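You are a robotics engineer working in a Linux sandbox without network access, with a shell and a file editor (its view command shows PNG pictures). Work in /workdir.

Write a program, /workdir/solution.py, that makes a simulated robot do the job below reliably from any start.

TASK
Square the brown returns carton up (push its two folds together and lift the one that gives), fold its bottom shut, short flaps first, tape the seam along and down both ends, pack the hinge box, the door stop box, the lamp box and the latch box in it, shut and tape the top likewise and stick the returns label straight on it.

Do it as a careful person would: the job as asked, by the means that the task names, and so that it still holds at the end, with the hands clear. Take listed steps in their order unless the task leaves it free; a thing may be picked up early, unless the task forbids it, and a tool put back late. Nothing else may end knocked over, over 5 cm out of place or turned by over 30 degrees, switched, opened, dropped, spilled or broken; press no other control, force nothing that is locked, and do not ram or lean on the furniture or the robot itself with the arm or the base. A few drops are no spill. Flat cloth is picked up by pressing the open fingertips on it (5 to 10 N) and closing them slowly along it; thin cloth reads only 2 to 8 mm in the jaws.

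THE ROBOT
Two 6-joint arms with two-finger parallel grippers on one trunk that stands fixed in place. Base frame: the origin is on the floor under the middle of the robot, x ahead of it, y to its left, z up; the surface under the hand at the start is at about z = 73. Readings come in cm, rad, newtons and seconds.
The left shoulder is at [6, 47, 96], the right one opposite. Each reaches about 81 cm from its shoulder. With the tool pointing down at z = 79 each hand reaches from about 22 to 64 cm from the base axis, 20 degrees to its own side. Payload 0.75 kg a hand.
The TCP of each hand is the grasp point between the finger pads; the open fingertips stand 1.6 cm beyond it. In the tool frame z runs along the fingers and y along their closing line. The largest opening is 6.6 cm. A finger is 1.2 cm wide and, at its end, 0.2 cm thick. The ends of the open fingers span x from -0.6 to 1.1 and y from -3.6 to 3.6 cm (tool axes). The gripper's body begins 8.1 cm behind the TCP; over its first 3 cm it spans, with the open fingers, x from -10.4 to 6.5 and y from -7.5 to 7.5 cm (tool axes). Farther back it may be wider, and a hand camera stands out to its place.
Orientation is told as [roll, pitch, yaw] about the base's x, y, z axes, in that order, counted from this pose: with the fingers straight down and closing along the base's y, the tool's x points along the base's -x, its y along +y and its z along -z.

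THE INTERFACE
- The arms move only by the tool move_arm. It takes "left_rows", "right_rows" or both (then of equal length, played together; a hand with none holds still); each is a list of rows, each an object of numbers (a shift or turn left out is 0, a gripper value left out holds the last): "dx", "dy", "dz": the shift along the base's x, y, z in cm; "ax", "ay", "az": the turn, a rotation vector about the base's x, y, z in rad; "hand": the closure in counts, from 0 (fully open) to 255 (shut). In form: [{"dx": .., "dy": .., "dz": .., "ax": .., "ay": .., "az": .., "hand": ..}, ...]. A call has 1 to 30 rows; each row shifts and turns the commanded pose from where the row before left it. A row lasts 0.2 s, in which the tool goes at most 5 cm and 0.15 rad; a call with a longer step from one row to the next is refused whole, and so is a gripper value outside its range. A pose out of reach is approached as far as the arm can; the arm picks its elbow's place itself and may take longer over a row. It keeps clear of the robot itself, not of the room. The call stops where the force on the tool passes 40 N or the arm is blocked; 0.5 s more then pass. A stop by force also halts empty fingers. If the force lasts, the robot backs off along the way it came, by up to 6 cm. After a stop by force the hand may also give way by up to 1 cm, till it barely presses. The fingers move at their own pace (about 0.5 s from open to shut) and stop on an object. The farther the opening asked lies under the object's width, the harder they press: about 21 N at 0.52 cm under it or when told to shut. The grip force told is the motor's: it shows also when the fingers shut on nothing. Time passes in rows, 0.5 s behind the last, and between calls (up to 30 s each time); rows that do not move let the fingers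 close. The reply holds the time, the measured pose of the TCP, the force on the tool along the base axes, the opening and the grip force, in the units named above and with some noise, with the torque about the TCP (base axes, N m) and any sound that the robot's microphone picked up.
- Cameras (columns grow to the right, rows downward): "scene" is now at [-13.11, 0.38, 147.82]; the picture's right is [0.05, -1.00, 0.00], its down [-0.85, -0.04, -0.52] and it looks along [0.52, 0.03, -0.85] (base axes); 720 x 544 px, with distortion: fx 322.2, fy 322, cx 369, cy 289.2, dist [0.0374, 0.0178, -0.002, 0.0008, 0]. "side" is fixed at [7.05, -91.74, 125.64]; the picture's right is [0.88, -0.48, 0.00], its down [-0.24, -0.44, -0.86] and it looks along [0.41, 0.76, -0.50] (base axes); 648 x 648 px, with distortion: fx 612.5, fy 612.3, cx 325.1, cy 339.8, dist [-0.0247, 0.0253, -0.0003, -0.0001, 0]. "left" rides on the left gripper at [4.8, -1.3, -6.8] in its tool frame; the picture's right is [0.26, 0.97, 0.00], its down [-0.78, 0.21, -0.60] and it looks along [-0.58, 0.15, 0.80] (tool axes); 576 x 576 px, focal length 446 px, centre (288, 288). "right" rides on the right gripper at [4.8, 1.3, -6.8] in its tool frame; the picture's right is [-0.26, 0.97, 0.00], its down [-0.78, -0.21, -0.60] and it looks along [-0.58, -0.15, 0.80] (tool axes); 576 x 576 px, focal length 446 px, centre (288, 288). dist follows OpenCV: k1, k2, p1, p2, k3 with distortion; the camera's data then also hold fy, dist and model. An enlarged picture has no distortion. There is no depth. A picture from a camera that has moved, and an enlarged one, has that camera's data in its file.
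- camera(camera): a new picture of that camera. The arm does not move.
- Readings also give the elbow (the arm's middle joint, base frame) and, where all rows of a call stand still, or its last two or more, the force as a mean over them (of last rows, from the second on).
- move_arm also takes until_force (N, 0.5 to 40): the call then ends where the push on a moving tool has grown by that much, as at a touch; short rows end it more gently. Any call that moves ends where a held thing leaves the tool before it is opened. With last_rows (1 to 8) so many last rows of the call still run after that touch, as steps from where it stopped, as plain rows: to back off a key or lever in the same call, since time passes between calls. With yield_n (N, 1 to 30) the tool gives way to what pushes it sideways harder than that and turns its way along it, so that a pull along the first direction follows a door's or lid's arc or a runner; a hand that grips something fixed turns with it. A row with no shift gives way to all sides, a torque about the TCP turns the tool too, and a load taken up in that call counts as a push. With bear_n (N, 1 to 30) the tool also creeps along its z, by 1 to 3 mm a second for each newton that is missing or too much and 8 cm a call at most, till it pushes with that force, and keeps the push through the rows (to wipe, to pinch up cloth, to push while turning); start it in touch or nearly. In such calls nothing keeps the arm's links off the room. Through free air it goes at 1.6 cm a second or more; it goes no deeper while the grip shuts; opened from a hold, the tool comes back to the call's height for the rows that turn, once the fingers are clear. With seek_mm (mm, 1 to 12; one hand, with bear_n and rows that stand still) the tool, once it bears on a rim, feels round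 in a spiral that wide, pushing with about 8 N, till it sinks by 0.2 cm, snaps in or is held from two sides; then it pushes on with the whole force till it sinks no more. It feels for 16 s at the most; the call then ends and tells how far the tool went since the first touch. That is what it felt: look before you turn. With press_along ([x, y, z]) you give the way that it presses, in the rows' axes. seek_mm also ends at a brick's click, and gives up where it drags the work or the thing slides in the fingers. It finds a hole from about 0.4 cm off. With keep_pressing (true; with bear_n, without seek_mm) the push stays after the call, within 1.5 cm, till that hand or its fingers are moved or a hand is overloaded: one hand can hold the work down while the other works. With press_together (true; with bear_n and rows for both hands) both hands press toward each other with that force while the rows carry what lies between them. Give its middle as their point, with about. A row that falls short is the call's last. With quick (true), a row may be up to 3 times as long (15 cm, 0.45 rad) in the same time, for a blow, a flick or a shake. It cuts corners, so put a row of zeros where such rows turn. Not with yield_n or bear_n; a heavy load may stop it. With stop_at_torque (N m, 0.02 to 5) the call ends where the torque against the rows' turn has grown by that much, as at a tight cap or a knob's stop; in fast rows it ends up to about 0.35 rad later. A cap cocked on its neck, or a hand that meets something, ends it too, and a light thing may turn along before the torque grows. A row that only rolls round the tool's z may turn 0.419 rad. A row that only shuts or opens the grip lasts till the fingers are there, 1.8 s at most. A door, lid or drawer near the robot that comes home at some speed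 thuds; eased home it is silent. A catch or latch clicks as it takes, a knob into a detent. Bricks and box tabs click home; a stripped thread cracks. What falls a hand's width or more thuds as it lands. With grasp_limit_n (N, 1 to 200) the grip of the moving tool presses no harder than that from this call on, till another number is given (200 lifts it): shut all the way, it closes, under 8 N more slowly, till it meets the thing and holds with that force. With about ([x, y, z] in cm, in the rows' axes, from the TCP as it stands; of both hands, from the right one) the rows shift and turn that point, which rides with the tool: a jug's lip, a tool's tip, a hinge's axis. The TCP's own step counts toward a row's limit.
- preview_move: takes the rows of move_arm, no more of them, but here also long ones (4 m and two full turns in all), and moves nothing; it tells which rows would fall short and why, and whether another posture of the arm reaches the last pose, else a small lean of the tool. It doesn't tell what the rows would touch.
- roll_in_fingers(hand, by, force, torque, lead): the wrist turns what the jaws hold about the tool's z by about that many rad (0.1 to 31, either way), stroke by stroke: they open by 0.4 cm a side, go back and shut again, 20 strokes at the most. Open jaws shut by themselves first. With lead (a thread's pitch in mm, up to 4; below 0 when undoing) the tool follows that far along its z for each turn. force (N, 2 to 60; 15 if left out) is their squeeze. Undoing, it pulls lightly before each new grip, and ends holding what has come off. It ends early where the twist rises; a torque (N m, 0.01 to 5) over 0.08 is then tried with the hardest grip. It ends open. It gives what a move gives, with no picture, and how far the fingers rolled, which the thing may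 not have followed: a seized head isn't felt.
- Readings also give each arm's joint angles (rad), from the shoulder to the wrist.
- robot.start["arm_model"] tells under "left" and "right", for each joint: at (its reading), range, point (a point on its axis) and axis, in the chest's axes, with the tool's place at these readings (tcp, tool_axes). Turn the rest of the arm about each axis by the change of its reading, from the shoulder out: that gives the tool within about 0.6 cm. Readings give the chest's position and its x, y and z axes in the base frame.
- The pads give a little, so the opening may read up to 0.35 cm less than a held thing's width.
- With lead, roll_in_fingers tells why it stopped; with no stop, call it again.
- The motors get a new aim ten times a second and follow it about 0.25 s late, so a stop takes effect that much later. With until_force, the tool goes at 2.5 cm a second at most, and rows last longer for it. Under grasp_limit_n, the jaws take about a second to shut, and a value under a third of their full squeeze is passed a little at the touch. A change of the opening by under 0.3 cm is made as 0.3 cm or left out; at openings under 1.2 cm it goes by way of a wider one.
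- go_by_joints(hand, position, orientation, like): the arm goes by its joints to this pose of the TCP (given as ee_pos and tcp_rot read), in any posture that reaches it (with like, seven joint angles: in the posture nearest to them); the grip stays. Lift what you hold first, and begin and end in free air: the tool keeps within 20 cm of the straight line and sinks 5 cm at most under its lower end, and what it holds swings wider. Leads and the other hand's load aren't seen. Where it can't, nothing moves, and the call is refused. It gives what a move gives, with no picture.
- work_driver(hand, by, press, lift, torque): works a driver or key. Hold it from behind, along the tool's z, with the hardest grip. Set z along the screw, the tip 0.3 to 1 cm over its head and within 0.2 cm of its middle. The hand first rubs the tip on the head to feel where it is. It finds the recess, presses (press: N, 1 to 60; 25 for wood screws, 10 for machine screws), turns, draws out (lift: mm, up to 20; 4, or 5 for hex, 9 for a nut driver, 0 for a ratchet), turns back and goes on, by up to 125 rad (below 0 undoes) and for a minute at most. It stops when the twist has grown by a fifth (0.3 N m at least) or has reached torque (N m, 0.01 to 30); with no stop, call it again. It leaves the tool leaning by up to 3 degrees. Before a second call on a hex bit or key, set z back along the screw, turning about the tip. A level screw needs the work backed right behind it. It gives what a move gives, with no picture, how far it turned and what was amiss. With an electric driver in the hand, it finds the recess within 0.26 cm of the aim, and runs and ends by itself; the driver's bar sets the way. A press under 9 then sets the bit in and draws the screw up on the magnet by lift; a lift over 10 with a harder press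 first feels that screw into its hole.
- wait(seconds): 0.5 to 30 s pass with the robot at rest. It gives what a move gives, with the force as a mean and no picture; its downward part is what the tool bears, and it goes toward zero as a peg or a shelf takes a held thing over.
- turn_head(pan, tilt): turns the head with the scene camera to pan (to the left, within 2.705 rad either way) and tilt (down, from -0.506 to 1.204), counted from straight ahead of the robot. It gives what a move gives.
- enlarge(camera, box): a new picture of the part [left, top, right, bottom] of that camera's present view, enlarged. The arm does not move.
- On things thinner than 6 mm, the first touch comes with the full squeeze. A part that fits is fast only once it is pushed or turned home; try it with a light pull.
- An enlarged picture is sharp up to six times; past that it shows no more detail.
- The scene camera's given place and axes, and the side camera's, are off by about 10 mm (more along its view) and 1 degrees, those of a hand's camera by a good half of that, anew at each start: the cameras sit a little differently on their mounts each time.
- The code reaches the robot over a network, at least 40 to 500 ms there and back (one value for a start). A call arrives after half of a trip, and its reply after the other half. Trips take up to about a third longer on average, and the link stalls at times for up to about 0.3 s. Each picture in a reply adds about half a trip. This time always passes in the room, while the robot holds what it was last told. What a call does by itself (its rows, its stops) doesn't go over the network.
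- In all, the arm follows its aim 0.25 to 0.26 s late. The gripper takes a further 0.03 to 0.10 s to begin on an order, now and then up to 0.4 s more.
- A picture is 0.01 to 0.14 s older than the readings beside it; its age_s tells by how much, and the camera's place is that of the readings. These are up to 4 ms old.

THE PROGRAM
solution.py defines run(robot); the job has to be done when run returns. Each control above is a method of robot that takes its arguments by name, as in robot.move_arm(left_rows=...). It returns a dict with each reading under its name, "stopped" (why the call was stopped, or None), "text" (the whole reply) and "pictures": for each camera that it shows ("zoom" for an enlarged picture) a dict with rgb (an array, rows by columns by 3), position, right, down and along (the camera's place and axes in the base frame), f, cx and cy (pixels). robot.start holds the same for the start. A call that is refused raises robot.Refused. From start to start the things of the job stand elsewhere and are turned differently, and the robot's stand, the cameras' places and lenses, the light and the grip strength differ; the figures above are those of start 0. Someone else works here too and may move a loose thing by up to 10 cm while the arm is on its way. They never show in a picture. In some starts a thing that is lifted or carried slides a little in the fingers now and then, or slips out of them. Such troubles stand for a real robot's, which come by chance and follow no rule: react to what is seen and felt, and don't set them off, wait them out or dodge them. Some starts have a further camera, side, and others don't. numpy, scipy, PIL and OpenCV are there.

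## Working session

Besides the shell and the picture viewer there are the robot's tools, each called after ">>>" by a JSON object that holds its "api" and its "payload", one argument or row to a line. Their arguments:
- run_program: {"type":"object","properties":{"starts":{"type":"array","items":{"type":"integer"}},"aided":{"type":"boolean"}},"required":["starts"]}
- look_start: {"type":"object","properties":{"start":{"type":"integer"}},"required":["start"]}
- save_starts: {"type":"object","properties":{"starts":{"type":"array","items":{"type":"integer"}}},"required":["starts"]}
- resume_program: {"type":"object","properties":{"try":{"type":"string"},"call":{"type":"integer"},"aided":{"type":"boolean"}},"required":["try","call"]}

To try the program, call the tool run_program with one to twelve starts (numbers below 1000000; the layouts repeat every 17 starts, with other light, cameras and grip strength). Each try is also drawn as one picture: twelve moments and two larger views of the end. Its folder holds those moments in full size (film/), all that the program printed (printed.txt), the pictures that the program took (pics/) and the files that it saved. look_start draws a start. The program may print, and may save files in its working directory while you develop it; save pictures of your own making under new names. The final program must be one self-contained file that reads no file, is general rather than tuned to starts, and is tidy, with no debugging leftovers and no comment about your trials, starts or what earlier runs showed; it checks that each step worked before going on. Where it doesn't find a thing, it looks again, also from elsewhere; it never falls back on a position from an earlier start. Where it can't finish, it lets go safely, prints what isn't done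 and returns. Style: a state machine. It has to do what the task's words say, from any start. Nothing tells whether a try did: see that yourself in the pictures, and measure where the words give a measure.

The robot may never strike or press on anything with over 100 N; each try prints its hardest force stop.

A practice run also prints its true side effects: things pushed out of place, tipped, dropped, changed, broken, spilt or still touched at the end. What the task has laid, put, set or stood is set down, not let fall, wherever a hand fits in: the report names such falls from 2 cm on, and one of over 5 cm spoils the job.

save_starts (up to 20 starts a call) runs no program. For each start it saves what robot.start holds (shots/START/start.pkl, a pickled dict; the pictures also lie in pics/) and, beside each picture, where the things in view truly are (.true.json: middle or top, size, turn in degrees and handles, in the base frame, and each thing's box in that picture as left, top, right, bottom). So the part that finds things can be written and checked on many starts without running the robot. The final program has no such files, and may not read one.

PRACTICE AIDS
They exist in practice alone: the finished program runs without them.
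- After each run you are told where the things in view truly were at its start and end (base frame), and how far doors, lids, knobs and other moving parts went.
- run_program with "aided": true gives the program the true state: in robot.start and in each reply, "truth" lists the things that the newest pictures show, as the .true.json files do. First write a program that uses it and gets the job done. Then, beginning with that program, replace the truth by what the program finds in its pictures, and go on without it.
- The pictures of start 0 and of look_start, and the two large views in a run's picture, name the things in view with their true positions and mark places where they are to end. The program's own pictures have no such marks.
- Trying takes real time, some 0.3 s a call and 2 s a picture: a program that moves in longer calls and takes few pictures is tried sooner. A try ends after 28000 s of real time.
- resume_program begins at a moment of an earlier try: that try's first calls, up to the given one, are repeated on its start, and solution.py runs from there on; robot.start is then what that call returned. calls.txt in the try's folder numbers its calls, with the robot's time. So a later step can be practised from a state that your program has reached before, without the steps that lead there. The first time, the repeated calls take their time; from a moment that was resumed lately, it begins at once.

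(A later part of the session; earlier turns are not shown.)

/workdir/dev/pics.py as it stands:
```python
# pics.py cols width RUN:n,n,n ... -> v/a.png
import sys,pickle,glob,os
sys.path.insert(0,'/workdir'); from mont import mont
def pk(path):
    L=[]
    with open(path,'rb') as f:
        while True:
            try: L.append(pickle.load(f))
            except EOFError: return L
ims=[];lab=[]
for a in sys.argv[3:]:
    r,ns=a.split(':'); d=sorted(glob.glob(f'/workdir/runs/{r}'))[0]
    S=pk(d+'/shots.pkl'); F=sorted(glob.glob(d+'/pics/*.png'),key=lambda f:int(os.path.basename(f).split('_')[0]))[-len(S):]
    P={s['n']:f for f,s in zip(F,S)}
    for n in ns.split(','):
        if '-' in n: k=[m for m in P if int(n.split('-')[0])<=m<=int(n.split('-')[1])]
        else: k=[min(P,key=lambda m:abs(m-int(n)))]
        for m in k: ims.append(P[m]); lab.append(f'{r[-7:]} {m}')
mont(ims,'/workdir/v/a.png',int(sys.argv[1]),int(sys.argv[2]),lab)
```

```bash
cd /workdir; grep -n "def fetch_gun" -B45 src/e_job.py | head -60; sed -n '/def fetch_gun/,/def tape_right_end/p' src/e_job.py; sed -n '/def return_gun/,/def check_tape/p' src/e_job.py
```

```text
522-        above, down = (self.left_finger(-9.5, -3.3, z) for z in (8, 0.6))
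523-        arms.grip(LEFT, JAW)
524-        self.travel(LEFT, [above, down])
525-        self.unmoved()
526-        arms.reach(left=above.toward(down, 0.35))
527-        arms.glide(left=Push(down, -15 * Z), step=0.8)
528-        arms.settle(LEFT, tolerance=0.6, free=Z)
529-        self.carton = carton.but(near=88, far=88)
530-        return self.check_long_flaps
531-
532-
533-GUN_GRASP = Pose(np.array([4.8, 0, -0.4]), tool(0, 35, 180))
534-GUN_HELD = Pose(np.array([4.7, 0, -0.4]), tool(0, 48, 180))
535-GUN_LAID = Pose(np.array([4.7, 0, -0.2]), tool(0, 42, 180))
536-ONE_TIP, TWO_TIPS = 14, 23  # newtons that fingertips may press with, without digging into the card
537-ROLLER_PUSH, MOST_ERRANDS = 5, 6
538-TAPE_END, TAPE_DROP = LONG / 2 + CARD + ROLLER_RADIUS, 5.8
539-TAPE_TOP = CARD / 2 + ROLLER_RADIUS
540-TAPE_WAY = ((TAPE_END + 4, -2, 70), (TAPE_END, -TAPE_DROP, 70), (TAPE_END, 2, 70), (3, 2, 76), (-12, 2, 100),
541-            (-13, 2, 150), (-TAPE_END, -TAPE_DROP, 150))
542-TAPE_AWAY = ((-TAPE_END - 1.5, -TAPE_DROP, 150), (-TAPE_END - 1.5, 3, 146), (-8, 10, 110), (4, 12, 85))
543-
544-
545-class Taping(Work):
546-    """Tapes the seam with the gun in the right hand, from the right end to the left one."""
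547-
548-    def gun_way(self, gun, hold, pivot):
549-        """The hand's way to a lying gun and up with it, and its leeway.
550-
551-        Where the wrist would get straight or reach its end, the gun's head rises, or it turns about the pivot.
552-        """
553-        def way(skew, pitch):
554-            lying = gun.turned(Z, skew, gun.at(pivot))
555-            low = lying @ hold
556-            lifted = [low.turned(lying.R[:, 1], -share * pitch, low.p).shifted(up * Z)
557-                      for share, up in ((0.1, 2.5), (0.6, 7), (1, 12))]
558-            return [low.back(3).shifted(3 * Z), low] + lifted
559-
560-        def leeway(option):
561-            return self.arms.leeway(RIGHT, way(*option), True)
562-
563-        option = max(itertools.product((0, 5, -5, 10, -10), (0, 12, 24)),
564-                     key=lambda option: 10 * min(leeway(option), 0.3) - abs(option[0]) / 12 - option[1] / 60)
565-        return way(*option), leeway(option)
566-
567:    def fetch_gun(self):
    def fetch_gun(self):
        arms = self.arms
        self.find_gun()
        way, leeway = self.gun_way(self.gun, GUN_GRASP, GUN_GRASP.p)
        if self.gun.R[2, 2] < 0.9 or leeway < 0.05 or arms.room(RIGHT, way[:2], self.carton.blocks()) < 0:
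            return self.rescue_gun
        arms.grip(RIGHT, JAW)
        self.travel(RIGHT, way, bent=True)
        self.take_handle([way[1].back(3), way[1]])
        self.hold_gun(GUN_HELD.inverse())
        arms.glide(right=way[2:-1], step=0.6, twist=0.04)
        arms.glide(right=way[-1], step=1.5, twist=0.06)
        return self.return_gun if self.taped else self.tape_right_end

    def take_handle(self, poses, squeeze=200):
        if norm(self.eyes.gun(self.gun, self.carton).p - self.gun.p) > 1:
            raise Trouble("the tape gun has been moved")
        for pose in poses:
            self.arms.reach(right=pose)
        if not 1.2 < self.arms.grip(RIGHT, 0, squeeze) < (2.6 if abs(self.gun.R[2, 2]) > 0.5 else 4.8):
            raise Trouble("the tape gun's handle is not in the fingers")
        self.gun_in_place = False

    def dragging_way(self, goal, tilt, roll):
        """The hand's way as it draws a lying gun to a goal by its handle."""
        hold = Pose(GUN_GRASP.p - 2 * X, tool(0, tilt, roll))
        return [self.gun.toward(goal, share) @ hold for share in np.linspace(0, 1, 5)]

    def tipping_way(self, goal, tilt, roll):
        """The hand's way as it tips a gun that stands on an edge toward its underside."""
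        under = -self.gun.R[:, 2]
        hold = Pose(self.gun.at(2 * X) + 0.3 * Z, tool(azimuth(self.gun.R[:, 0]), tilt, roll))
        edge = level(hold.p, BENCH) + GUN_HEIGHT * under
        return [hold.turned(np.cross(Z, under), 48 * share, edge).shifted(share * Z) for share in np.linspace(0, 1, 4)]

    def turning_way(self, goal, tilt, roll):
        """The hand's way as it lifts a gun by its handle's end till it hangs, and lays it down on its other side."""
        az, ahead = azimuth(self.gun.R[:, 0]), azimuth(goal.R[:, 0])
        end = Pose(self.gun.at(-2.5 * X) + 0.2 * Z, tool(az, tilt, roll))
        over = [Pose(level(goal.at(12 * X), BENCH + 32), tool(az + share * wrap(ahead - az - 180), 0, roll))
                for share in np.linspace(0, 1, 5)]
        down = [Pose(goal.at((along, 0, up)), tool(ahead, slant, roll + 180))
                for along, up, slant in ((12, 28, 42), (6, 20, 42), (0, 10, 35), (-2.5, -0.2, 25))]
        return [end, end.shifted(2 * heading(az) + 14 * Z)] + over + down

    def rescue_gun(self):
        """Brings a fallen gun to where it can be taken, with its roll upward."""
        arms, home, up = self.arms, self.gun_home, self.gun.R[2, 2]
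        way_to = self.turning_way if up < -0.5 else self.tipping_way if up < 0.5 else self.dragging_way
        blocks = self.others("gun") + self.carton.blocks()
        goals = [home.turned(Z, yaw, home.at(GUN_MIDDLE)).shifted(np.array([x, y, 0]))
                 for x in (-2, -5) for y in (0, -4, 4) for yaw in (0, 20, -20, 40, 60)]
        goals = [goal for goal in goals if gap_between(outline(gun_blocks(goal)), blocks) > 1.5
                 and arms.leeway(RIGHT, [(goal @ GUN_GRASP).back(4), goal @ GUN_GRASP], True) > 0.1]

        def poses(option):
            way = way_to(*option)
            return [way[0].back(6)] + way + [way[-1].back(7)]

        way = poses(self.best("bring the tape gun back", list(itertools.product(goals, (10, -15, 30, 45), (0, 180))),
                              lambda option: arms.room(RIGHT, poses(option), blocks, 4),
                              lambda option: norm(option[0].p - home.p) / 10 + abs(option[1] - 10) / 50, 1.5))
        arms.grip(RIGHT, JAW)
        self.travel(RIGHT, way)
        self.take_handle([way[1].back(3), way[1]], 11 if up < -0.5 else 200)
        arms.glide(right=way[2:-1], step=1.2, twist=0.07)
        arms.grip(RIGHT, JAW)
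        arms.glide(right=way[-1], step=1)
        self.gun = home
        self.park(RIGHT)
        return self.see_gun_back if self.taped else self.fetch_gun

    def hold_gun(self, held):
        self.gun, self.held = None, held
        self.arms.carry(RIGHT, np.c_[held.at(GUN_BALLS[:, :3]), GUN_BALLS[:, 3]], held.at(GUN_MIDDLE), GUN_WEIGHT)

    def check_gun(self, droop=2.5):
        """Sees how the gun sits in the fingers."""
        if self.arms.opening(RIGHT) < 1.0:
            raise Trouble("the tape gun has slipped out")
        hand = self.arms.pose(RIGHT)
        self.hold_gun(hand.inverse() @ self.eyes.held_gun(hand @ self.held, droop))

    def can_tape(self):
        """Whether the gun reaches both ends of the carton, however it droops, and the left hand the flaps."""
        guns = [self.roller(*stop).pose @ self.held for stop in TAPE_WAY + TAPE_AWAY]
        ways = [(RIGHT, [gun @ GUN_HELD.turned(Y, droop, GUN_HELD.p) for gun in guns]) for droop in (-3.5, 5)]
        return (self.carton.lies_at(self.home, 4.5, 14) and reaches(LEFT, self.steadying(-10, 7, 40, 75, 0)) and
                all(self.arms.leeway(*way) > 0.1 for way in ways + [(LEFT, [self.left_finger(-9.5, -3.3, 0.6)])]))

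    def roller(self, s, z, lean, along=0.0, down=0.0):
        """The roller over a point of the seam, pushing; lean is the gun's slope, 90 with its head straight down."""
        lid = self.carton.lid
        head = -cos(lean) * lid.R[:, 0] - sin(lean) * Z
        gun = placing(ROLLER, lid.at((s, 0, z)), np.stack([head, np.cross(-lid.R[:, 1], head), -lid.R[:, 1]], 1))
        return Push(gun @ self.held.inverse(), along * lid.R[:, 0] - down * Z, gun.at(ROLLER))

    def draw_tape(self, first, again, trouble):
        """Takes the roller along a way, and back and forth deeper each time till tape is heard being drawn.

        The ways are made for a depth, which takes up the play of the gun in the fingers; the left hand bears
        harder each time, so that the carton stays. Gives the depth that served.
        """
        arms = self.arms
        for depth in np.arange(0, 3.1, 0.6):
            if depth > 1:
                self.check_gun(5)
            pose, force, _ = arms.goal[LEFT]
            arms.heard()
            arms.glide(Push(pose, max(force[2] - 3, -self.bearing) * Z) if depth else None,
                       (again if depth else first)(depth), step=0.6)
            if "rip" in arms.heard():
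                return depth
        raise Trouble(f"the tape has not caught on the {trouble}")

    def roll_along(self, *stops):
        """Presses the roller on the seam at the first stop and rolls through the others, steering back at each."""
        arms, (s, lean) = self.arms, stops[0]
        push = self.roller(s, TAPE_TOP, lean, 0, ROLLER_PUSH)
        top = TAPE_TOP + arms.press(RIGHT, *push).p[2] - push.pose.p[2]
        for leg in zip(stops, stops[1:]):
            def way(depth):
                return [self.roller(s, top - depth / 3, lean, -1, ROLLER_PUSH) for s, lean in leg]

            arms.steer(RIGHT, self.carton.m)
            top -= self.draw_tape(lambda depth: way(depth)[1:], way, "top") / 3
            self.check_gun()
        return top

    def rub_wall(self, end, lean, depth, heights):
        """Rubs tape on an end wall through the heights, from the last of which it goes back; gives the depth."""
        def way(more):
            return [self.roller(end * (TAPE_END - depth - more), z, lean, -ROLLER_PUSH * end) for z in heights]

        return depth + self.draw_tape(way, way, "wall")

    def brace(self):
        """Slides the left fingers toward the carton's middle while the roller holds it, so that it can't tip."""
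        arms, lid = self.arms, self.carton.lid
        pose, force, _ = arms.goal[LEFT]
        ahead = (-4.3 - lid.local(pose.at(1.6 * Z))[0]) * lid.R[:, 0]
        share = next((share for share in (1, 0.7, 0.4) if reaches(LEFT, pose.shifted(share * ahead))), 0)
        self.bearing = TWO_TIPS
        arms.glide([Push(pose, force), Push(pose.shifted(share * ahead), force)],
                   self.roller(TAPE_END, -3.5, 70, -3), step=0.6)

    def tape_right_end(self):
    def return_gun(self):
        self.put_gun_back()
        return self.see_gun_back

    def see_gun_back(self):
        """Sees to it that the gun lies at its home, but does not let that hold up the job for long."""
        self.find_gun()
        off = self.gun_home.inverse() @ self.gun
        self.gun_in_place = norm(off.at(GUN_MIDDLE) - GUN_MIDDLE) < 3.5 and norm(log(off.R)) < np.radians(18)
        self.errands += 1
        return self.check_tape if self.gun_in_place or self.errands > MOST_ERRANDS else self.fetch_gun

    def check_tape(self):
```

```bash
cd /workdir; cat src/d_look.py; grep -n "def find_gun" -A28 src/e_job.py; grep -n "FALLEN_GUNS" -B3 -A6 src/d_gsolid.py
```

```text
# ---------------------------------------------------------------- the eyes

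GLANCES = (HEAD, (-0.65, 0.95), (0.35, 0.95))
ON_BENCH, PLAIN = (1, 1, 0, 0, 0, 6), 0.33
HALF_TURN, FULL_TURN = range(-180, 0, 15), range(-180, 180, 15)
AS_IT_IS = (Pose(np.zeros(3), np.eye(3)),)
EITHER_WAY = [Pose(aside * Y, turn(Z, angle)) for angle in (0, 180) for aside in (0, 1.1, -1.1)]


def anywhere(places):
    return True


class Eyes(Cameras):
    """Finds the things of the job in the pictures."""

    def __init__(self, arms):
        super().__init__(arms)
        self.card, self.overviews, self.screen = 0.11, {}, None

    def sight(self, camera, middle=None, radius=None, loads=True):
        """A new picture; the arms may be in the way, and so may the carton while it is set as a screen."""
        view = self.picture(camera) if camera in HANDS else self.close_up(middle, radius)
        balls = [arm_balls(hand, self.arms.posture(hand), self.arms.carried(hand) if loads else
                           hand_balls(hand, self.arms.opening(hand))) for hand in HANDS]
        return Sight(view, self.tints[camera], self.card, [np.concatenate(part) for part in zip(*balls)], self.screen)

    def overview(self, glance):
        """Pictures of the whole bench, or of one end of it, which serve till something has moved."""
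        self.turn_head(*glance)
        now = self.arms.reply["t"]
        if now not in self.overviews:
            ys = (-52, -15, 22) if glance == HEAD else (-65, -30) if glance[0] < 0 else (15, 50)
            self.overviews = {now: [self.sight("scene", (45, y, BENCH), 29) for y in ys]}
        return self.overviews[now]

    def examine(self, solid, guess, doubts=ON_BENCH, camera="scene", pivot=None, starts=AS_IT_IS):
        """A close look at a thing where it is thought to be: its pose and its tally."""
        low, high = solid.corners.min(0), solid.corners.max(0)
        sight = self.sight(camera, guess.at((low + high) / 2), norm(high - low) / 2 + 3, loads=False)
        fit, pivot = SolidFit(sight, solid, self.rng), (low + high) / 2 if pivot is None else pivot
        return max((fit.refine(guess @ start, doubts, pivot) for start in starts), key=lambda found: found[1].worth[0])

    def candidates(self, solids, height, yaws, plausible=anywhere):
        """Where a thing may be, the likelier places first: from the head, turned three ways, and from the hands."""
        for camera, glance in [("scene", glance) for glance in GLANCES] + [(hand, HEAD) for hand in HANDS]:
            found, sights = [], [self.sight(camera)] if camera in HANDS else self.overview(glance)
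            for solid, sight in itertools.product(solids, sights):
                fit = SolidFit(sight, solid, self.rng)
                found += [(*fit.refine(pose, ON_BENCH, solid.corners.mean(0)), solid)
                          for pose in fit.search(height, yaws, plausible)]
            found.sort(key=lambda f: -f[1].worth[0])
            for pose, _, solid in [f for f in found if f[1].quality > 0.15][:4]:
                for viewpoint in dict.fromkeys([("scene", HEAD), (camera, glance)]):
                    self.turn_head(*viewpoint[1])
                    yield pose, solid, viewpoint[0]

    def find(self, name, solids, height, yaws, near=None, plausible=anywhere, carton=None, starts=AS_IT_IS):
        """Looks for a thing where it was, and then everywhere; gives its pose and the shape that it has."""
        self.screen = carton
        try:
            for guess, solid, camera in itertools.chain([(near, solids[0], "scene")] * (near is not None),
                                                        self.candidates(solids, height, yaws, plausible)):
                pose, tally = self.examine(solid, guess, camera=camera, starts=starts)
                stayed = near is not None and norm(pose.p - near.p) < 0.8
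                in_view = tally.area[0] > (0.15 if stayed else 0.5) * tally.whole
                if in_view and tally.quality > (0.6 if guess is near and not stayed else PLAIN):
                    return pose, solid
        finally:
            self.screen = None
            self.turn_head(*HEAD)
        raise Trouble(f"the {name} is nowhere to be seen")

    def gun(self, near, carton):
        """The gun on the bench; one that has fallen may lie on its other side or stand on an edge."""
        solids = [GUN_SOLID]
        if near is not None:
            solids = sorted(solids + FALLEN_GUNS, key=lambda solid: -solid.rest.R[2] @ near.R[2])
            near = near @ solids[0].rest.inverse()
        pose, solid = self.find("tape gun", solids, BENCH + GUN_HEIGHT, FULL_TURN, near,
                                lambda places: places[:, 1] < 10, carton)
        return pose @ solid.rest

    def held_gun(self, guess, droop):
        """The gun in the fingers, between whose pads it may have slid and turned."""
        pose, tally = self.examine(GUN_SOLID, guess, (0.12 * droop, 0.25, 0.12 * droop, 1.5, droop, 2.5), pivot=GUN_HELD.p)
        if tally.quality < 0.2 and tally.area[0] > 60:
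            raise Trouble("the tape gun does not sit in the fingers as it should")
        return pose if tally.quality > PLAIN and tally.area[0] > 45 else guess

    def label(self, near, carton):
        pose = self.find("label", [FEEDER_SOLID], BENCH + FEEDER[2], FULL_TURN, near, carton=carton)[0]
        return self.loose_label(pose, (0.5, 0.5, 0, 0, 0, 2)) or pose

    def loose_label(self, guess, doubts=(1.5, 1.5, 0, 0, 0, 6)):
        """The label where it lies or is held, or None if it is not about there."""
        pose, tally = self.examine(LABEL_SOLID, guess, doubts)
        return pose if tally.quality > 0.25 and tally.votes[0] > 12 else None

    def tray(self, near):
        """The tray where it was, unless it plainly stands elsewhere; the boxes and the carton may hide most of it."""
        pose, tally = self.examine(TRAY_SOLID, near)
        if tally.quality < 0.2 or norm(pose.p - near.p) > 1.2:
            nearby = self.candidates([TRAY_SOLID], BENCH, HALF_TURN, lambda places: norm(places - near.p) < 15)
            for guess, _, camera in nearby:
                pose, tally = self.examine(TRAY_SOLID, guess, camera=camera)
                if tally.quality > PLAIN and tally.area[0] > 0.4 * tally.whole:
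                    near = pose
                    break
            self.turn_head(*HEAD)
        return near

    def box(self, name, near, tray, carton, gun):
        """A box on the bench or in the tray, but not in the carton or on the tape gun; it may have tipped over."""
        a, b, c = size = BOXES[name] if near is None else tuple(2 * near.half)
        sizes = [size] + ([] if near is None else [(max(a, c), min(a, c), b), (max(b, c), min(b, c), a)])
        foot = None if near is None else near.pose.shifted(-near.half[2] * Z)
        solids = [box_solid(name, size) for size in sizes]
        elsewhere = gun_blocks(gun) + [standing(Pose(level(carton.pose.p, BENCH), turn(Z, carton.yaw)), (LONG, WIDE, 9))]
        foot, solid = self.find(name, solids, BENCH + TRAY_FLOOR, FULL_TURN, foot,
                                lambda places: clearances(places + 2 * Z, elsewhere) > 1, carton, EITHER_WAY)
        in_tray = tray is None or gap_between(foot.p + 0.5 * Z, [standing(tray, TRAY)]) < 0
        ray = foot.p - self.lens.pose.p
        foot = foot.shifted(ray / ray[2] * (BENCH + TRAY_FLOOR * in_tray - foot.p[2]))
        return standing(foot, sizes[[s is solid for s in solids].index(True)])

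    def box_below(self, hand, name, box):
        """The box as a hand's camera sees it from close above, or None if it is not about there."""
        size = tuple(2 * box.half)
        foot, tally = self.examine(box_solid(name, size), box.pose.shifted(-box.half[2] * Z), camera=hand)
        return standing(foot, size) if tally.quality > 0.25 else None

    def contents(self, carton):
        """The boxes that the right hand's camera sees in the open carton."""
        sight = self.sight(RIGHT)
        grid = np.moveaxis(np.mgrid[-11.5:12:0.5, -8:8.5:0.5, -2:-1][..., 0], 0, -1)
        pixels = sight.view.pixels(carton.pose.at(grid))
        return [name for name, colour in BOX_COLOURS.items() if sample(sight.shades[colour], pixels).sum() / 4 > 3]

    def fit_carton(self, sight, guess, place=2.0, yaw=5.0, corner=2.0, roll=0.0, flaps=8.0):
        flaps *= guess.corner > 18 or abs(guess.roll) < 45
        short = flaps * (min(guess.near, guess.far) < 35)
        doubts = np.array([place, place, yaw, roll, corner, flaps, flaps, short, short, 0, 0, 0, 0])
        return CartonFit(sight, self.rng).refine(guess, doubts)

    def carton(self, guess, **doubts):
        sight = self.sight("scene", guess.pose.p, 24)
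        fits = [self.fit_carton(sight, guess, **doubts) for _ in range(2)]
        carton, tally = max(fits, key=lambda fit: fit[1].worth[0])
        if tally.quality < PLAIN:
            raise Trouble("the carton does not stand as it should")
        return carton

    def find_flat_carton(self):
        """Finds the flat carton, and notes the hue of its card."""
        pose = self.find("carton", [FLAT_SOLID], BENCH, HALF_TURN)[0]
        sight = self.sight("scene", pose.p, 27)
        grid = np.moveaxis(np.mgrid[-16:17, -10:11, 0:1][..., 0], 0, -1)
        self.card = float(np.median(sample(sight.hues[..., 0], sight.view.pixels(pose.at(grid)))))
        return self.carton(Carton(*pose.p[:2], wrap(azimuth(pose.R[:, 0]) + 90, 180) - 90, **FLAT))

    def carton_anyhow(self, guess, rolls, may_spring):
        """The carton wherever it has got to, also if it has fallen over or its flaps have sprung back."""
        def best(sight, guesses):
            fits = [self.fit_carton(sight, c, 4, 15, 10 if may_spring else 2, 0, 25 * may_spring) for c in guesses]
            return max(fits, key=lambda fit: fit[1].worth[0] - 4 * unlikeliness(np.subtract(fit[0], guess)[3:9], 25))

        shapes = [guess.but(roll=roll) for roll in rolls]
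        if may_spring:
            sprung = ((0, 0, 0), (0, 0, 50), (0, 55, 90), (55, 55, 90))
            shapes += [guess.but(roll=0, near=a, far=b, left=c, right=c) for a, b, c in sprung]
        if guess.corner < 80:
            shapes += [guess.but(roll=90, corner=a, near=0, far=0) for a in (2, 15)]
        carton, tally = best(self.sight("scene", guess.pose.p, 27), shapes)
        for pose, *_ in self.candidates([HEAP_SOLID], BENCH, HALF_TURN) if tally.quality < 0.5 else ():
            place = Carton(*pose.p[:2], wrap(azimuth(pose.R[:, 0]) + 60, 180) - 60)
            turned = place.but(yaw=wrap(place.yaw + 150, 180) - 60)
            guesses = [c.at_place_of(p) for c in shapes for p in (place, turned)]
            carton, tally = best(self.sight("scene", pose.p + 7 * Z, 27), guesses)
            if tally.quality > 0.45:
                break
        self.turn_head(*HEAD)
        if tally.quality < 0.45:
            raise Trouble("the carton is nowhere to be seen")
        return carton

    def tape_shows(self, sight, carton, stations):
        """How far the colour at each station (s, z) of the seam differs from that of the card on both sides of it."""
        across = np.array([-1.5, -0.8, 0.8, 1.5, -6, -5, -4, 4, 5, 6])
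        points = carton.lid.at([[(s, t, z) for t in across] for s, z in stations])
        seen = sample(blur(sight.hues, 1), sight.view.pixels(points))
        return norm((np.median(seen[:, :4], 1) - np.median(seen[:, 4:], 1)) * (1, 0.4, 0.1))

    def taped_end(self, carton):
        return self.tape_shows(self.sight(RIGHT), carton, [(LONG / 2 + CARD, z) for z in (-1, -3, -5)]).min() > 0.045

    def taped_seam(self, carton):
        stations = [(-LONG / 2 - CARD, z) for z in (-1, -3, -5)] + [(s, CARD) for s in range(-11, 12, 2)]
        return self.tape_shows(self.sight("scene", carton.pose.p, 20), carton, stations).min() > 0.045
57:    def find_gun(self):
58-        """The gun's home is where it was first seen, or where someone else has put it since."""
59-        self.gun = self.eyes.gun(self.gun, self.carton)
60-        if self.gun_home is None or self.gun_in_place and norm(self.gun.p - self.gun_home.p) > 3.5:
61-            self.gun_home = self.gun
62-
63-    def find_box(self, name):
64-        self.boxes[name] = self.eyes.box(name, self.boxes.get(name), self.tray, self.carton, self.gun)
65-        return self.boxes[name]
66-
67-    def is_skewed(self, below=85.5):
68-        return self.stage == BOTTOM and self.carton.corner < below
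69-
70-    def unmoved(self):
71-        """Makes sure that nobody has moved the carton while the arms were on their way."""
72-        before = self.carton
73-        if not self.look(place=5, yaw=10).lies_at(before, 1.0, 5):
74-            raise Trouble("the carton has been moved")
75-
76-    def best(self, what, options, room, cost=lambda option: 0, enough=2.0):
77-        """The option that leaves the most room, up to enough, for the least cost."""
78-        worth, choice, gap = -np.inf, None, -np.inf
79-        for option in sorted(options, key=cost):
80-            if enough - cost(option) <= worth:
81-                break
82-            left = room(option)
83-            if min(left, enough) - cost(option) > worth:
84-                worth, choice, gap = min(left, enough) - cost(option), option, left
85-        if gap < -0.8:
89-                   slab("blue", (-5.7, 7.1), (-0.8, 0.8), (-1.7, 1.55))], ("white", "sheen", "dim"), 0.7)
90-GUN_UNDERSIDE = [Prism(SHINY, np.array([(6.2, -0.6), (23, -3.7), (24, -2.6), (16.2, 5), (6.2, 5.2)]), -2.9, -2.6),
91-                 drum("blue", ROLL, 3.65, (-2.45, -2.4))]
92:FALLEN_GUNS = [Solid(GUN_SOLID.parts + GUN_UNDERSIDE, ("sheen", "dim"), 0.7, Pose(up * Z, turn(Y, -pitch) @ turn(X, roll)))
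93-               for up, pitch, roll in ((-0.8, 4, 180), (0.3, 21.5, -90), (-1.2, 7, 90))]
94-LABEL_SOLID = Solid([cuboid("white", (*LABEL, 0.05), 0, -0.05)], ("grey",), 0.6)
95-FEEDER_SOLID = Solid(LABEL_SOLID.parts + [cuboid("dark", FEEDER, LABEL_AHEAD, -0.05 - FEEDER[2])], ("grey", "blue"), 0.7)
96-TRAY_SOLID = Solid([cuboid("grey", TRAY)], tuple(BOX_COLOURS.values()), 1.0)
97-FLAT_SOLID = Solid([cuboid("brown", (LONG + WIDE, WALL[0] + 2 * FLAP, 2 * CARD))], (), 1.3)
98-HEAP_SOLID = Solid([cuboid("brown", (LONG, WIDE, 14))], ("orange", "white"), 1.5)
```

```bash
cd /workdir; cat src/d_gsolid.py; grep "see n=" runs/115_start9/log.txt | sed -n '/n=12[0-9]/,$p' | head -30 | cut -c1-150
```

```text
SHINY = "any colour"


class Prism(NamedTuple):
    """A convex part of a thing: its colour, its outline from above (anticlockwise), and its lower and upper end."""
    colour: str
    rim: np.ndarray
    low: float
    high: float

    def planes(self):
        sides = np.roll(self.rim, -1, 0) - self.rim
        normals = np.vstack([unit(np.c_[sides[:, 1], -sides[:, 0], 0 * sides[:, 0]]), Z, -Z])
        return normals, np.r_[(normals[:-2, :2] * self.rim).sum(1), self.high, -self.low]

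    def distances(self, eye, rays):
        """How far each ray goes till it meets the part."""
        normals, offsets = self.planes()
        slope = rays @ normals.T + 1e-9
        reach = (offsets - normals @ eye) / slope
        enter, leave = np.where(slope < 0, reach, -np.inf).max(-1), np.where(slope > 0, reach, np.inf).min(-1)
        return np.where(enter < leave, enter, np.inf)

    def lines(self, eye):
        """The starts and ends of both rims' pieces, and of the upright edges of its outline as the eye sees it."""
        normals, offsets = self.planes()
        facing = (normals @ eye > offsets)[:-2]
        low, high = (np.c_[self.rim, np.full(len(self.rim), z)] for z in (self.low, self.high))
        upright = facing != np.roll(facing, 1)
        lower = facing & (self.high - self.low > 0.5)
        return (np.vstack([high, low[lower], low[upright]]),
                np.vstack([np.roll(high, -1, 0), np.roll(low, -1, 0)[lower], high[upright]]))


def slab(colour, xs, ys, zs):
    return Prism(colour, np.mean([xs, ys], 1) + CORNERS * np.ptp([xs, ys], axis=1) / 2, *zs)


def cuboid(colour, size, ahead=0.0, foot=0.0):
    return slab(colour, (ahead - size[0] / 2, ahead + size[0] / 2), (-size[1] / 2, size[1] / 2), (foot, foot + size[2]))


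def drum(colour, middle, radius, zs):
    return Prism(colour, middle[:2] + radius * heading(np.arange(0, 360, 15 if radius > 2 else 30))[:, :2], *zs)


def appearance(parts, eye, spacing):
    """What an eye sees of a thing, in the thing's frame: dashes along its edges, and evenly spread spots by colour."""
    starts, ends = (np.vstack(points) for points in zip(*(part.lines(eye) for part in parts)))
    counts = np.ceil(norm(ends - starts) / spacing).astype(int)
    steps = np.repeat((ends - starts) / counts[:, None], counts, 0)
    points = np.repeat(starts, counts, 0) + np.concatenate([np.arange(n) + 0.5 for n in counts])[:, None] * steps
    seen = np.min([part.distances(eye, unit(points - eye)) for part in parts], 0) > norm(points - eye) - 0.3
    screen = Pose(eye, axes(points.mean(0) - eye, Y))
    local, depth = screen.local(points), norm(points.mean(0) - eye)
    flat = local[:, :2] * depth / local[:, 2:]
    grid = np.meshgrid(*(np.arange(low + spacing / 2, high, spacing) for low, high in zip(flat.min(0), flat.max(0))), depth)
    rays = unit(np.stack(grid, -1).reshape(-1, 3) @ screen.R.T)
    distances = np.array([part.distances(eye, rays) for part in parts])
    met = np.isfinite(distances.min(0))
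    colours = np.array([part.colour for part in parts])[distances.argmin(0)[met]]
    spots = eye + rays[met] * distances.min(0)[met, None]
    return points[seen], steps[seen], {colour: spots[colours == colour] for colour in sorted(set(colours) - {SHINY})}


class Solid(NamedTuple):
    """A rigid thing's parts, the colours that may lie on it or before it, how finely it is sampled, and how it rests."""
    parts: list
    tolerated: tuple
    spacing: float
    rest: Pose = Pose(np.zeros(3), np.eye(3))

    @property
    def corners(self):
        return self.rest.at([(*point, z) for part in self.parts for point in part.rim for z in (part.low, part.high)])


def box_solid(name, size):
    """A box; one that is not tipped over has a white band along one side of its top."""
    band = slab("white", (-size[0] / 2, size[0] / 2), (-size[1] / 2, -0.22 * size[1]), (size[2], size[2] + 0.02))
    parts = [cuboid(BOX_COLOURS[name], size)] + [band] * (size == BOXES[name])
    return Solid(parts, ("grey", "shadow", *BOX_COLOURS.values()), 0.5)


GUN_SOLID = Solid([drum("orange", ROLL, ROLL_RADIUS, (-2.4, 2.4)), drum("blue", ROLL, 3.65, (2.4, 2.45)),
                   drum("grey", ROLLER, ROLLER_RADIUS, (2.4, 2.6)), drum("orange", ROLLER, ROLLER_RADIUS, (-2.4, 2.4)),
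                   slab("blue", (-5.7, 7.1), (-0.8, 0.8), (-1.7, 1.55))], ("white", "sheen", "dim"), 0.7)
GUN_UNDERSIDE = [Prism(SHINY, np.array([(6.2, -0.6), (23, -3.7), (24, -2.6), (16.2, 5), (6.2, 5.2)]), -2.9, -2.6),
                 drum("blue", ROLL, 3.65, (-2.45, -2.4))]
FALLEN_GUNS = [Solid(GUN_SOLID.parts + GUN_UNDERSIDE, ("sheen", "dim"), 0.7, Pose(up * Z, turn(Y, -pitch) @ turn(X, roll)))
               for up, pitch, roll in ((-0.8, 4, 180), (0.3, 21.5, -90), (-1.2, 7, 90))]
LABEL_SOLID = Solid([cuboid("white", (*LABEL, 0.05), 0, -0.05)], ("grey",), 0.6)
FEEDER_SOLID = Solid(LABEL_SOLID.parts + [cuboid("dark", FEEDER, LABEL_AHEAD, -0.05 - FEEDER[2])], ("grey", "blue"), 0.7)
TRAY_SOLID = Solid([cuboid("grey", TRAY)], tuple(BOX_COLOURS.values()), 1.0)
FLAT_SOLID = Solid([cuboid("brown", (LONG + WIDE, WALL[0] + 2 * FLAP, 2 * CARD))], (), 1.3)
HEAP_SOLID = Solid([cuboid("brown", (LONG, WIDE, 14))], ("orange", "white"), 1.5)


class SolidFit(Fit):
    def __init__(self, sight, solid, rng):
        (self.parts, tolerated, self.spacing, self.rest), self.votes = solid, {}
        shades = {part.colour: sight.shades[part.colour] for part in self.parts if part.colour != SHINY}
        super().__init__(sight, sum(shades.values()) > 0.5, sight.hidden, rng)
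        for colour, shade in shades.items():
            sure = ~sight.hidden * np.clip(1 - sum(sight.shades[c] for c in tolerated if c not in shades), shade, 1)
            self.votes[colour] = {sigma: blur(np.dstack([(2 * shade - 1) * sure, sure]), sigma) for sigma in SIGMAS}

    def looks(self, pose, spacing):
        points, steps, spots = appearance(self.parts, (pose @ self.rest).local(self.view.pose.p), spacing)
        return self.rest.at(points), steps @ self.rest.R.T, {colour: self.rest.at(spots[colour]) for colour in spots}

    def cover(self, spots, places, turns, spacing, sigma):
        into = np.swapaxes(turns, -1, -2)
        return sum(sample(self.votes[colour][sigma], self.view.pixels(places[:, None] + points @ into)).sum(1)
                   for colour, points in spots.items()).T * spacing ** 2

    def tally(self, looks, places, turns, sigma):
        (points, steps, spots), into = looks, np.swapaxes(turns, -1, -2)
        return Tally(*self.cover(spots, places, turns, self.spacing, sigma),
                     *self.support(places[:, None] + points @ into, steps @ into, 1, sigma),
                     sum(map(len, spots.values())) * self.spacing ** 2)

    def search(self, height, yaws, plausible, count=3):
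        """The best few poses, well apart, of the thing anywhere on the bench in the picture."""
        spacing, rated = 2 * self.spacing, []
        places = np.moveaxis(np.mgrid[20:75:spacing, -85:75:spacing, height:height + 1], 0, -1).reshape(-1, 3)
        places = places[self.view.shows(self.view.pixels(places)) & plausible(places)]
        for yaw in yaws if len(places) else ():
            spots = self.looks(Pose(places.mean(0), turn(Z, yaw)), spacing)[2]
            votes = self.cover(spots, places, turn(Z, yaw), spacing, COARSE)[0]
            rated += [(votes[i], places[i], yaw) for i in np.argsort(-votes)[:8]]
        poses = []
        for _, place, yaw in sorted(rated, key=lambda r: -r[0]):
            if all(norm(place - p) > 3 or abs(wrap(yaw - a)) > 35 for p, a in poses):
                poses.append((place, yaw))
        return [Pose(place, turn(Z, yaw)) for place, yaw in poses[:count]]

    def refine(self, guess, doubts, pivot=np.zeros(3)):
        """The pose that fits best, shifted along and turned about the guess's axes, and its tally."""
        def poses(x):
            turns = guess.R @ exp(np.radians(x[:, 3:]))
            return guess.at(pivot + x[:, :3]) - turns @ pivot, turns

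        best, doubts = np.zeros(6), np.array(doubts, float)
        for sigma, spread in zip(SIGMAS, (doubts, [0.4] * 3 + [2] * 3, [0.12] * 3 + [0.6] * 3)):
            pose = Pose(*(a[0] for a in poses(best[None])))
            looks = self.looks(pose, self.spacing)
            best = self.climb(lambda x, sigma: self.tally(looks, *poses(x), sigma).worth - 2 * unlikeliness(x, doubts),
                              best, np.minimum(doubts, spread), [sigma] * 7, 100)
        return Pose(*(a[0] for a in poses(best[None]))), self.tally(looks, *poses(best[None]), FINE)
    see n=126 scene blue tape gun (38.9 -48.0 75.9) -150 moved 0.1 q-0.41 a132/150 err roller (-45.4 -1.2 -1.1)(-4.9 176.8 -8.2) up[0. 0. 1.]
    see n=127 scene blue tape gun (38.9 -48.0 75.9) -150 moved 1.7 q-0.42 a136/154 err roller (-45.5 -1.1 -1.1)(-4.3 176.8 -8.2) up[0. 0. 1.]
    see n=128 scene blue tape gun (40.0 -47.6 75.9) 26 moved 0.1 q0.27 a65/154 err roller (1.9 9.8 0.5)(174.7 10.5 4.0) up[0. 0. 1.]
    see n=129 scene blue tape gun (40.0 -47.5 75.9) 26 moved 0.7 q0.27 a64/154 err roller (2.0 9.8 0.5)(174.7 10.5 4.0) up[0. 0. 1.]
    see n=138 scene blue tape gun (39.9 -47.6 75.9) 26 moved 0.3 q0.27 a65/154 err roller (1.8 9.8 0.5)(174.7 10.4 4.0) up[0. 0. 1.]
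    see n=142 scene blue tape gun (39.7 -47.4 75.9) 26 moved 0.1 q0.24 a64/154 err roller (1.7 9.5 0.5)(174.7 10.7 4.0) up[0. 0. 1.]
    see n=146 scene blue tape gun (39.9 -47.6 75.9) 26 moved 0.3 q0.27 a66/154 err roller (1.8 9.7 0.5)(174.7 10.3 4.0) up[0. 0. 1.]
    see n=150 scene blue tape gun (39.7 -47.4 75.9) 26 moved 0.0 q0.25 a64/153 err roller (1.7 9.5 0.5)(174.7 10.7 4.0) up[0. 0. 1.]
    see n=154 scene blue tape gun (37.9 -49.3 75.9) 18 moved 0.5 q0.21 a78/151 err roller (-1.8 13.1 -0.0)(173.4 22.3 3.5) up[0. 0. 1.]
    see n=158 scene blue tape gun (37.6 -48.9 75.9) 18 moved 0.0 q0.19 a79/153 err roller (-1.9 12.9 -0.0)(173.3 23.4 3.4) up[0. 0. 1.]
    see n=162 scene blue tape gun (38.0 -49.3 75.9) 18 moved 0.4 q0.20 a78/151 err roller (-1.8 13.2 -0.0)(173.4 22.6 3.5) up[0. 0. 1.]
    see n=166 scene blue tape gun (37.6 -49.0 75.9) 18 moved 0.2 q0.19 a79/153 err roller (-1.9 12.7 0.0)(173.4 22.4 3.5) up[0. 0. 1.]
    see n=177 scene blue tape gun (39.9 -47.6 75.9) 26 moved 3.3 q0.27 a65/154 err roller (1.8 9.8 0.5)(174.7 10.4 4.0) up[0. 0. 1.]
    see n=178 right blue tape gun (42.0 -46.6 75.9) 26 moved 1.0 q0.25 a19/132 err roller (4.1 10.0 0.6)(174.7 10.5 4.0) up[0. 0. 1.]
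    see n=179 scene blue tape gun (38.0 -49.3 75.9) 18 moved 0.4 q0.21 a79/151 err roller (-1.8 13.2 -0.0)(173.4 22.4 3.5) up[0. 0. 1.]
    see n=180 right blue tape gun (38.3 -49.1 75.9) 11 moved 0.0 q0.22 a38/131 err roller (-2.6 15.7 1.2)(-171.7 -32.6 -2.9) up[0. 0. 1.]
    see n=184 scene blue tape gun (38.9 -48.0 75.9) -150 moved 0.2 q-0.40 a132/151 err roller (-45.4 -1.2 -1.1)(-4.9 176.8 -8.2) up[0. 0. 1.]
    see n=185 scene blue tape gun (38.8 -48.0 75.9) -150 moved 1.8 q-0.42 a135/153 err roller (-45.5 -1.1 -1.1)(-4.5 176.8 -8.2) up[0. 0. 1.]
    see n=186 scene blue tape gun (39.9 -47.6 75.9) 26 moved 0.2 q0.27 a65/154 err roller (1.8 9.7 0.5)(174.7 10.4 4.0) up[0. 0. 1.]
    see n=187 scene blue tape gun (40.0 -47.6 75.9) 26 moved 0.7 q0.27 a64/155 err roller (1.9 9.7 0.5)(174.7 10.3 4.0) up[0. 0. 1.]
    see n=196 scene blue tape gun (39.9 -47.6 75.9) 26 moved 0.3 q0.27 a65/154 err roller (1.8 9.7 0.5)(174.7 10.4 4.0) up[0. 0. 1.]
    see n=200 scene blue tape gun (39.7 -47.4 75.9) 26 moved 0.0 q0.25 a64/154 err roller (1.7 9.5 0.5)(174.7 10.7 4.0) up[0. 0. 1.]
    see n=204 scene blue tape gun (39.9 -47.6 75.9) 26 moved 0.3 q0.27 a65/154 err roller (1.8 9.7 0.5)(174.7 10.4 4.0) up[0. 0. 1.]
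    see n=208 scene blue tape gun (39.7 -47.4 75.9) 26 moved 0.0 q0.24 a64/153 err roller (1.7 9.5 0.5)(174.7 10.6 4.0) up[0. 0. 1.]
    see n=212 scene blue tape gun (37.9 -49.3 75.9) 18 moved 0.4 q0.21 a78/151 err roller (-1.8 13.2 -0.0)(173.4 22.5 3.5) up[0. 0. 1.]
    see n=216 scene blue tape gun (37.7 -49.0 75.9) 18 moved 0.1 q0.19 a80/153 err roller (-1.9 12.9 -0.0)(173.3 23.2 3.4) up[0. 0. 1.]
    see n=220 scene blue tape gun (37.9 -49.3 75.9) 18 moved 0.3 q0.21 a79/152 err roller (-1.8 13.1 -0.0)(173.5 22.2 3.5) up[0. 0. 1.]
    see n=224 scene blue tape gun (37.6 -48.9 75.9) 18 moved 0.2 q0.19 a79/154 err roller (-1.9 12.8 0.0)(173.4 22.8 3.4) up[0. 0. 1.]
    see n=235 scene blue tape gun (40.0 -47.6 75.9) 26 moved 3.1 q0.26 a65/154 err roller (1.9 9.8 0.5)(174.7 10.4 4.0) up[0. 0. 1.]
    see n=236 right blue tape gun (42.5 -46.3 75.9) 26 moved 0.3 q0.25 a17/132 err roller (4.7 10.3 0.6)(174.7 11.3 4.0) up[0. 0. 1.]
```

```bash
cd /workdir; python3 dev/pics.py 4 400 115_start9:128,125 115_start2:255,256 115_start12:280,281 115_start4:219,220 115_start16:368 115_start8:274,275 2>&1 | tail -2
```

```text
(no output)
```

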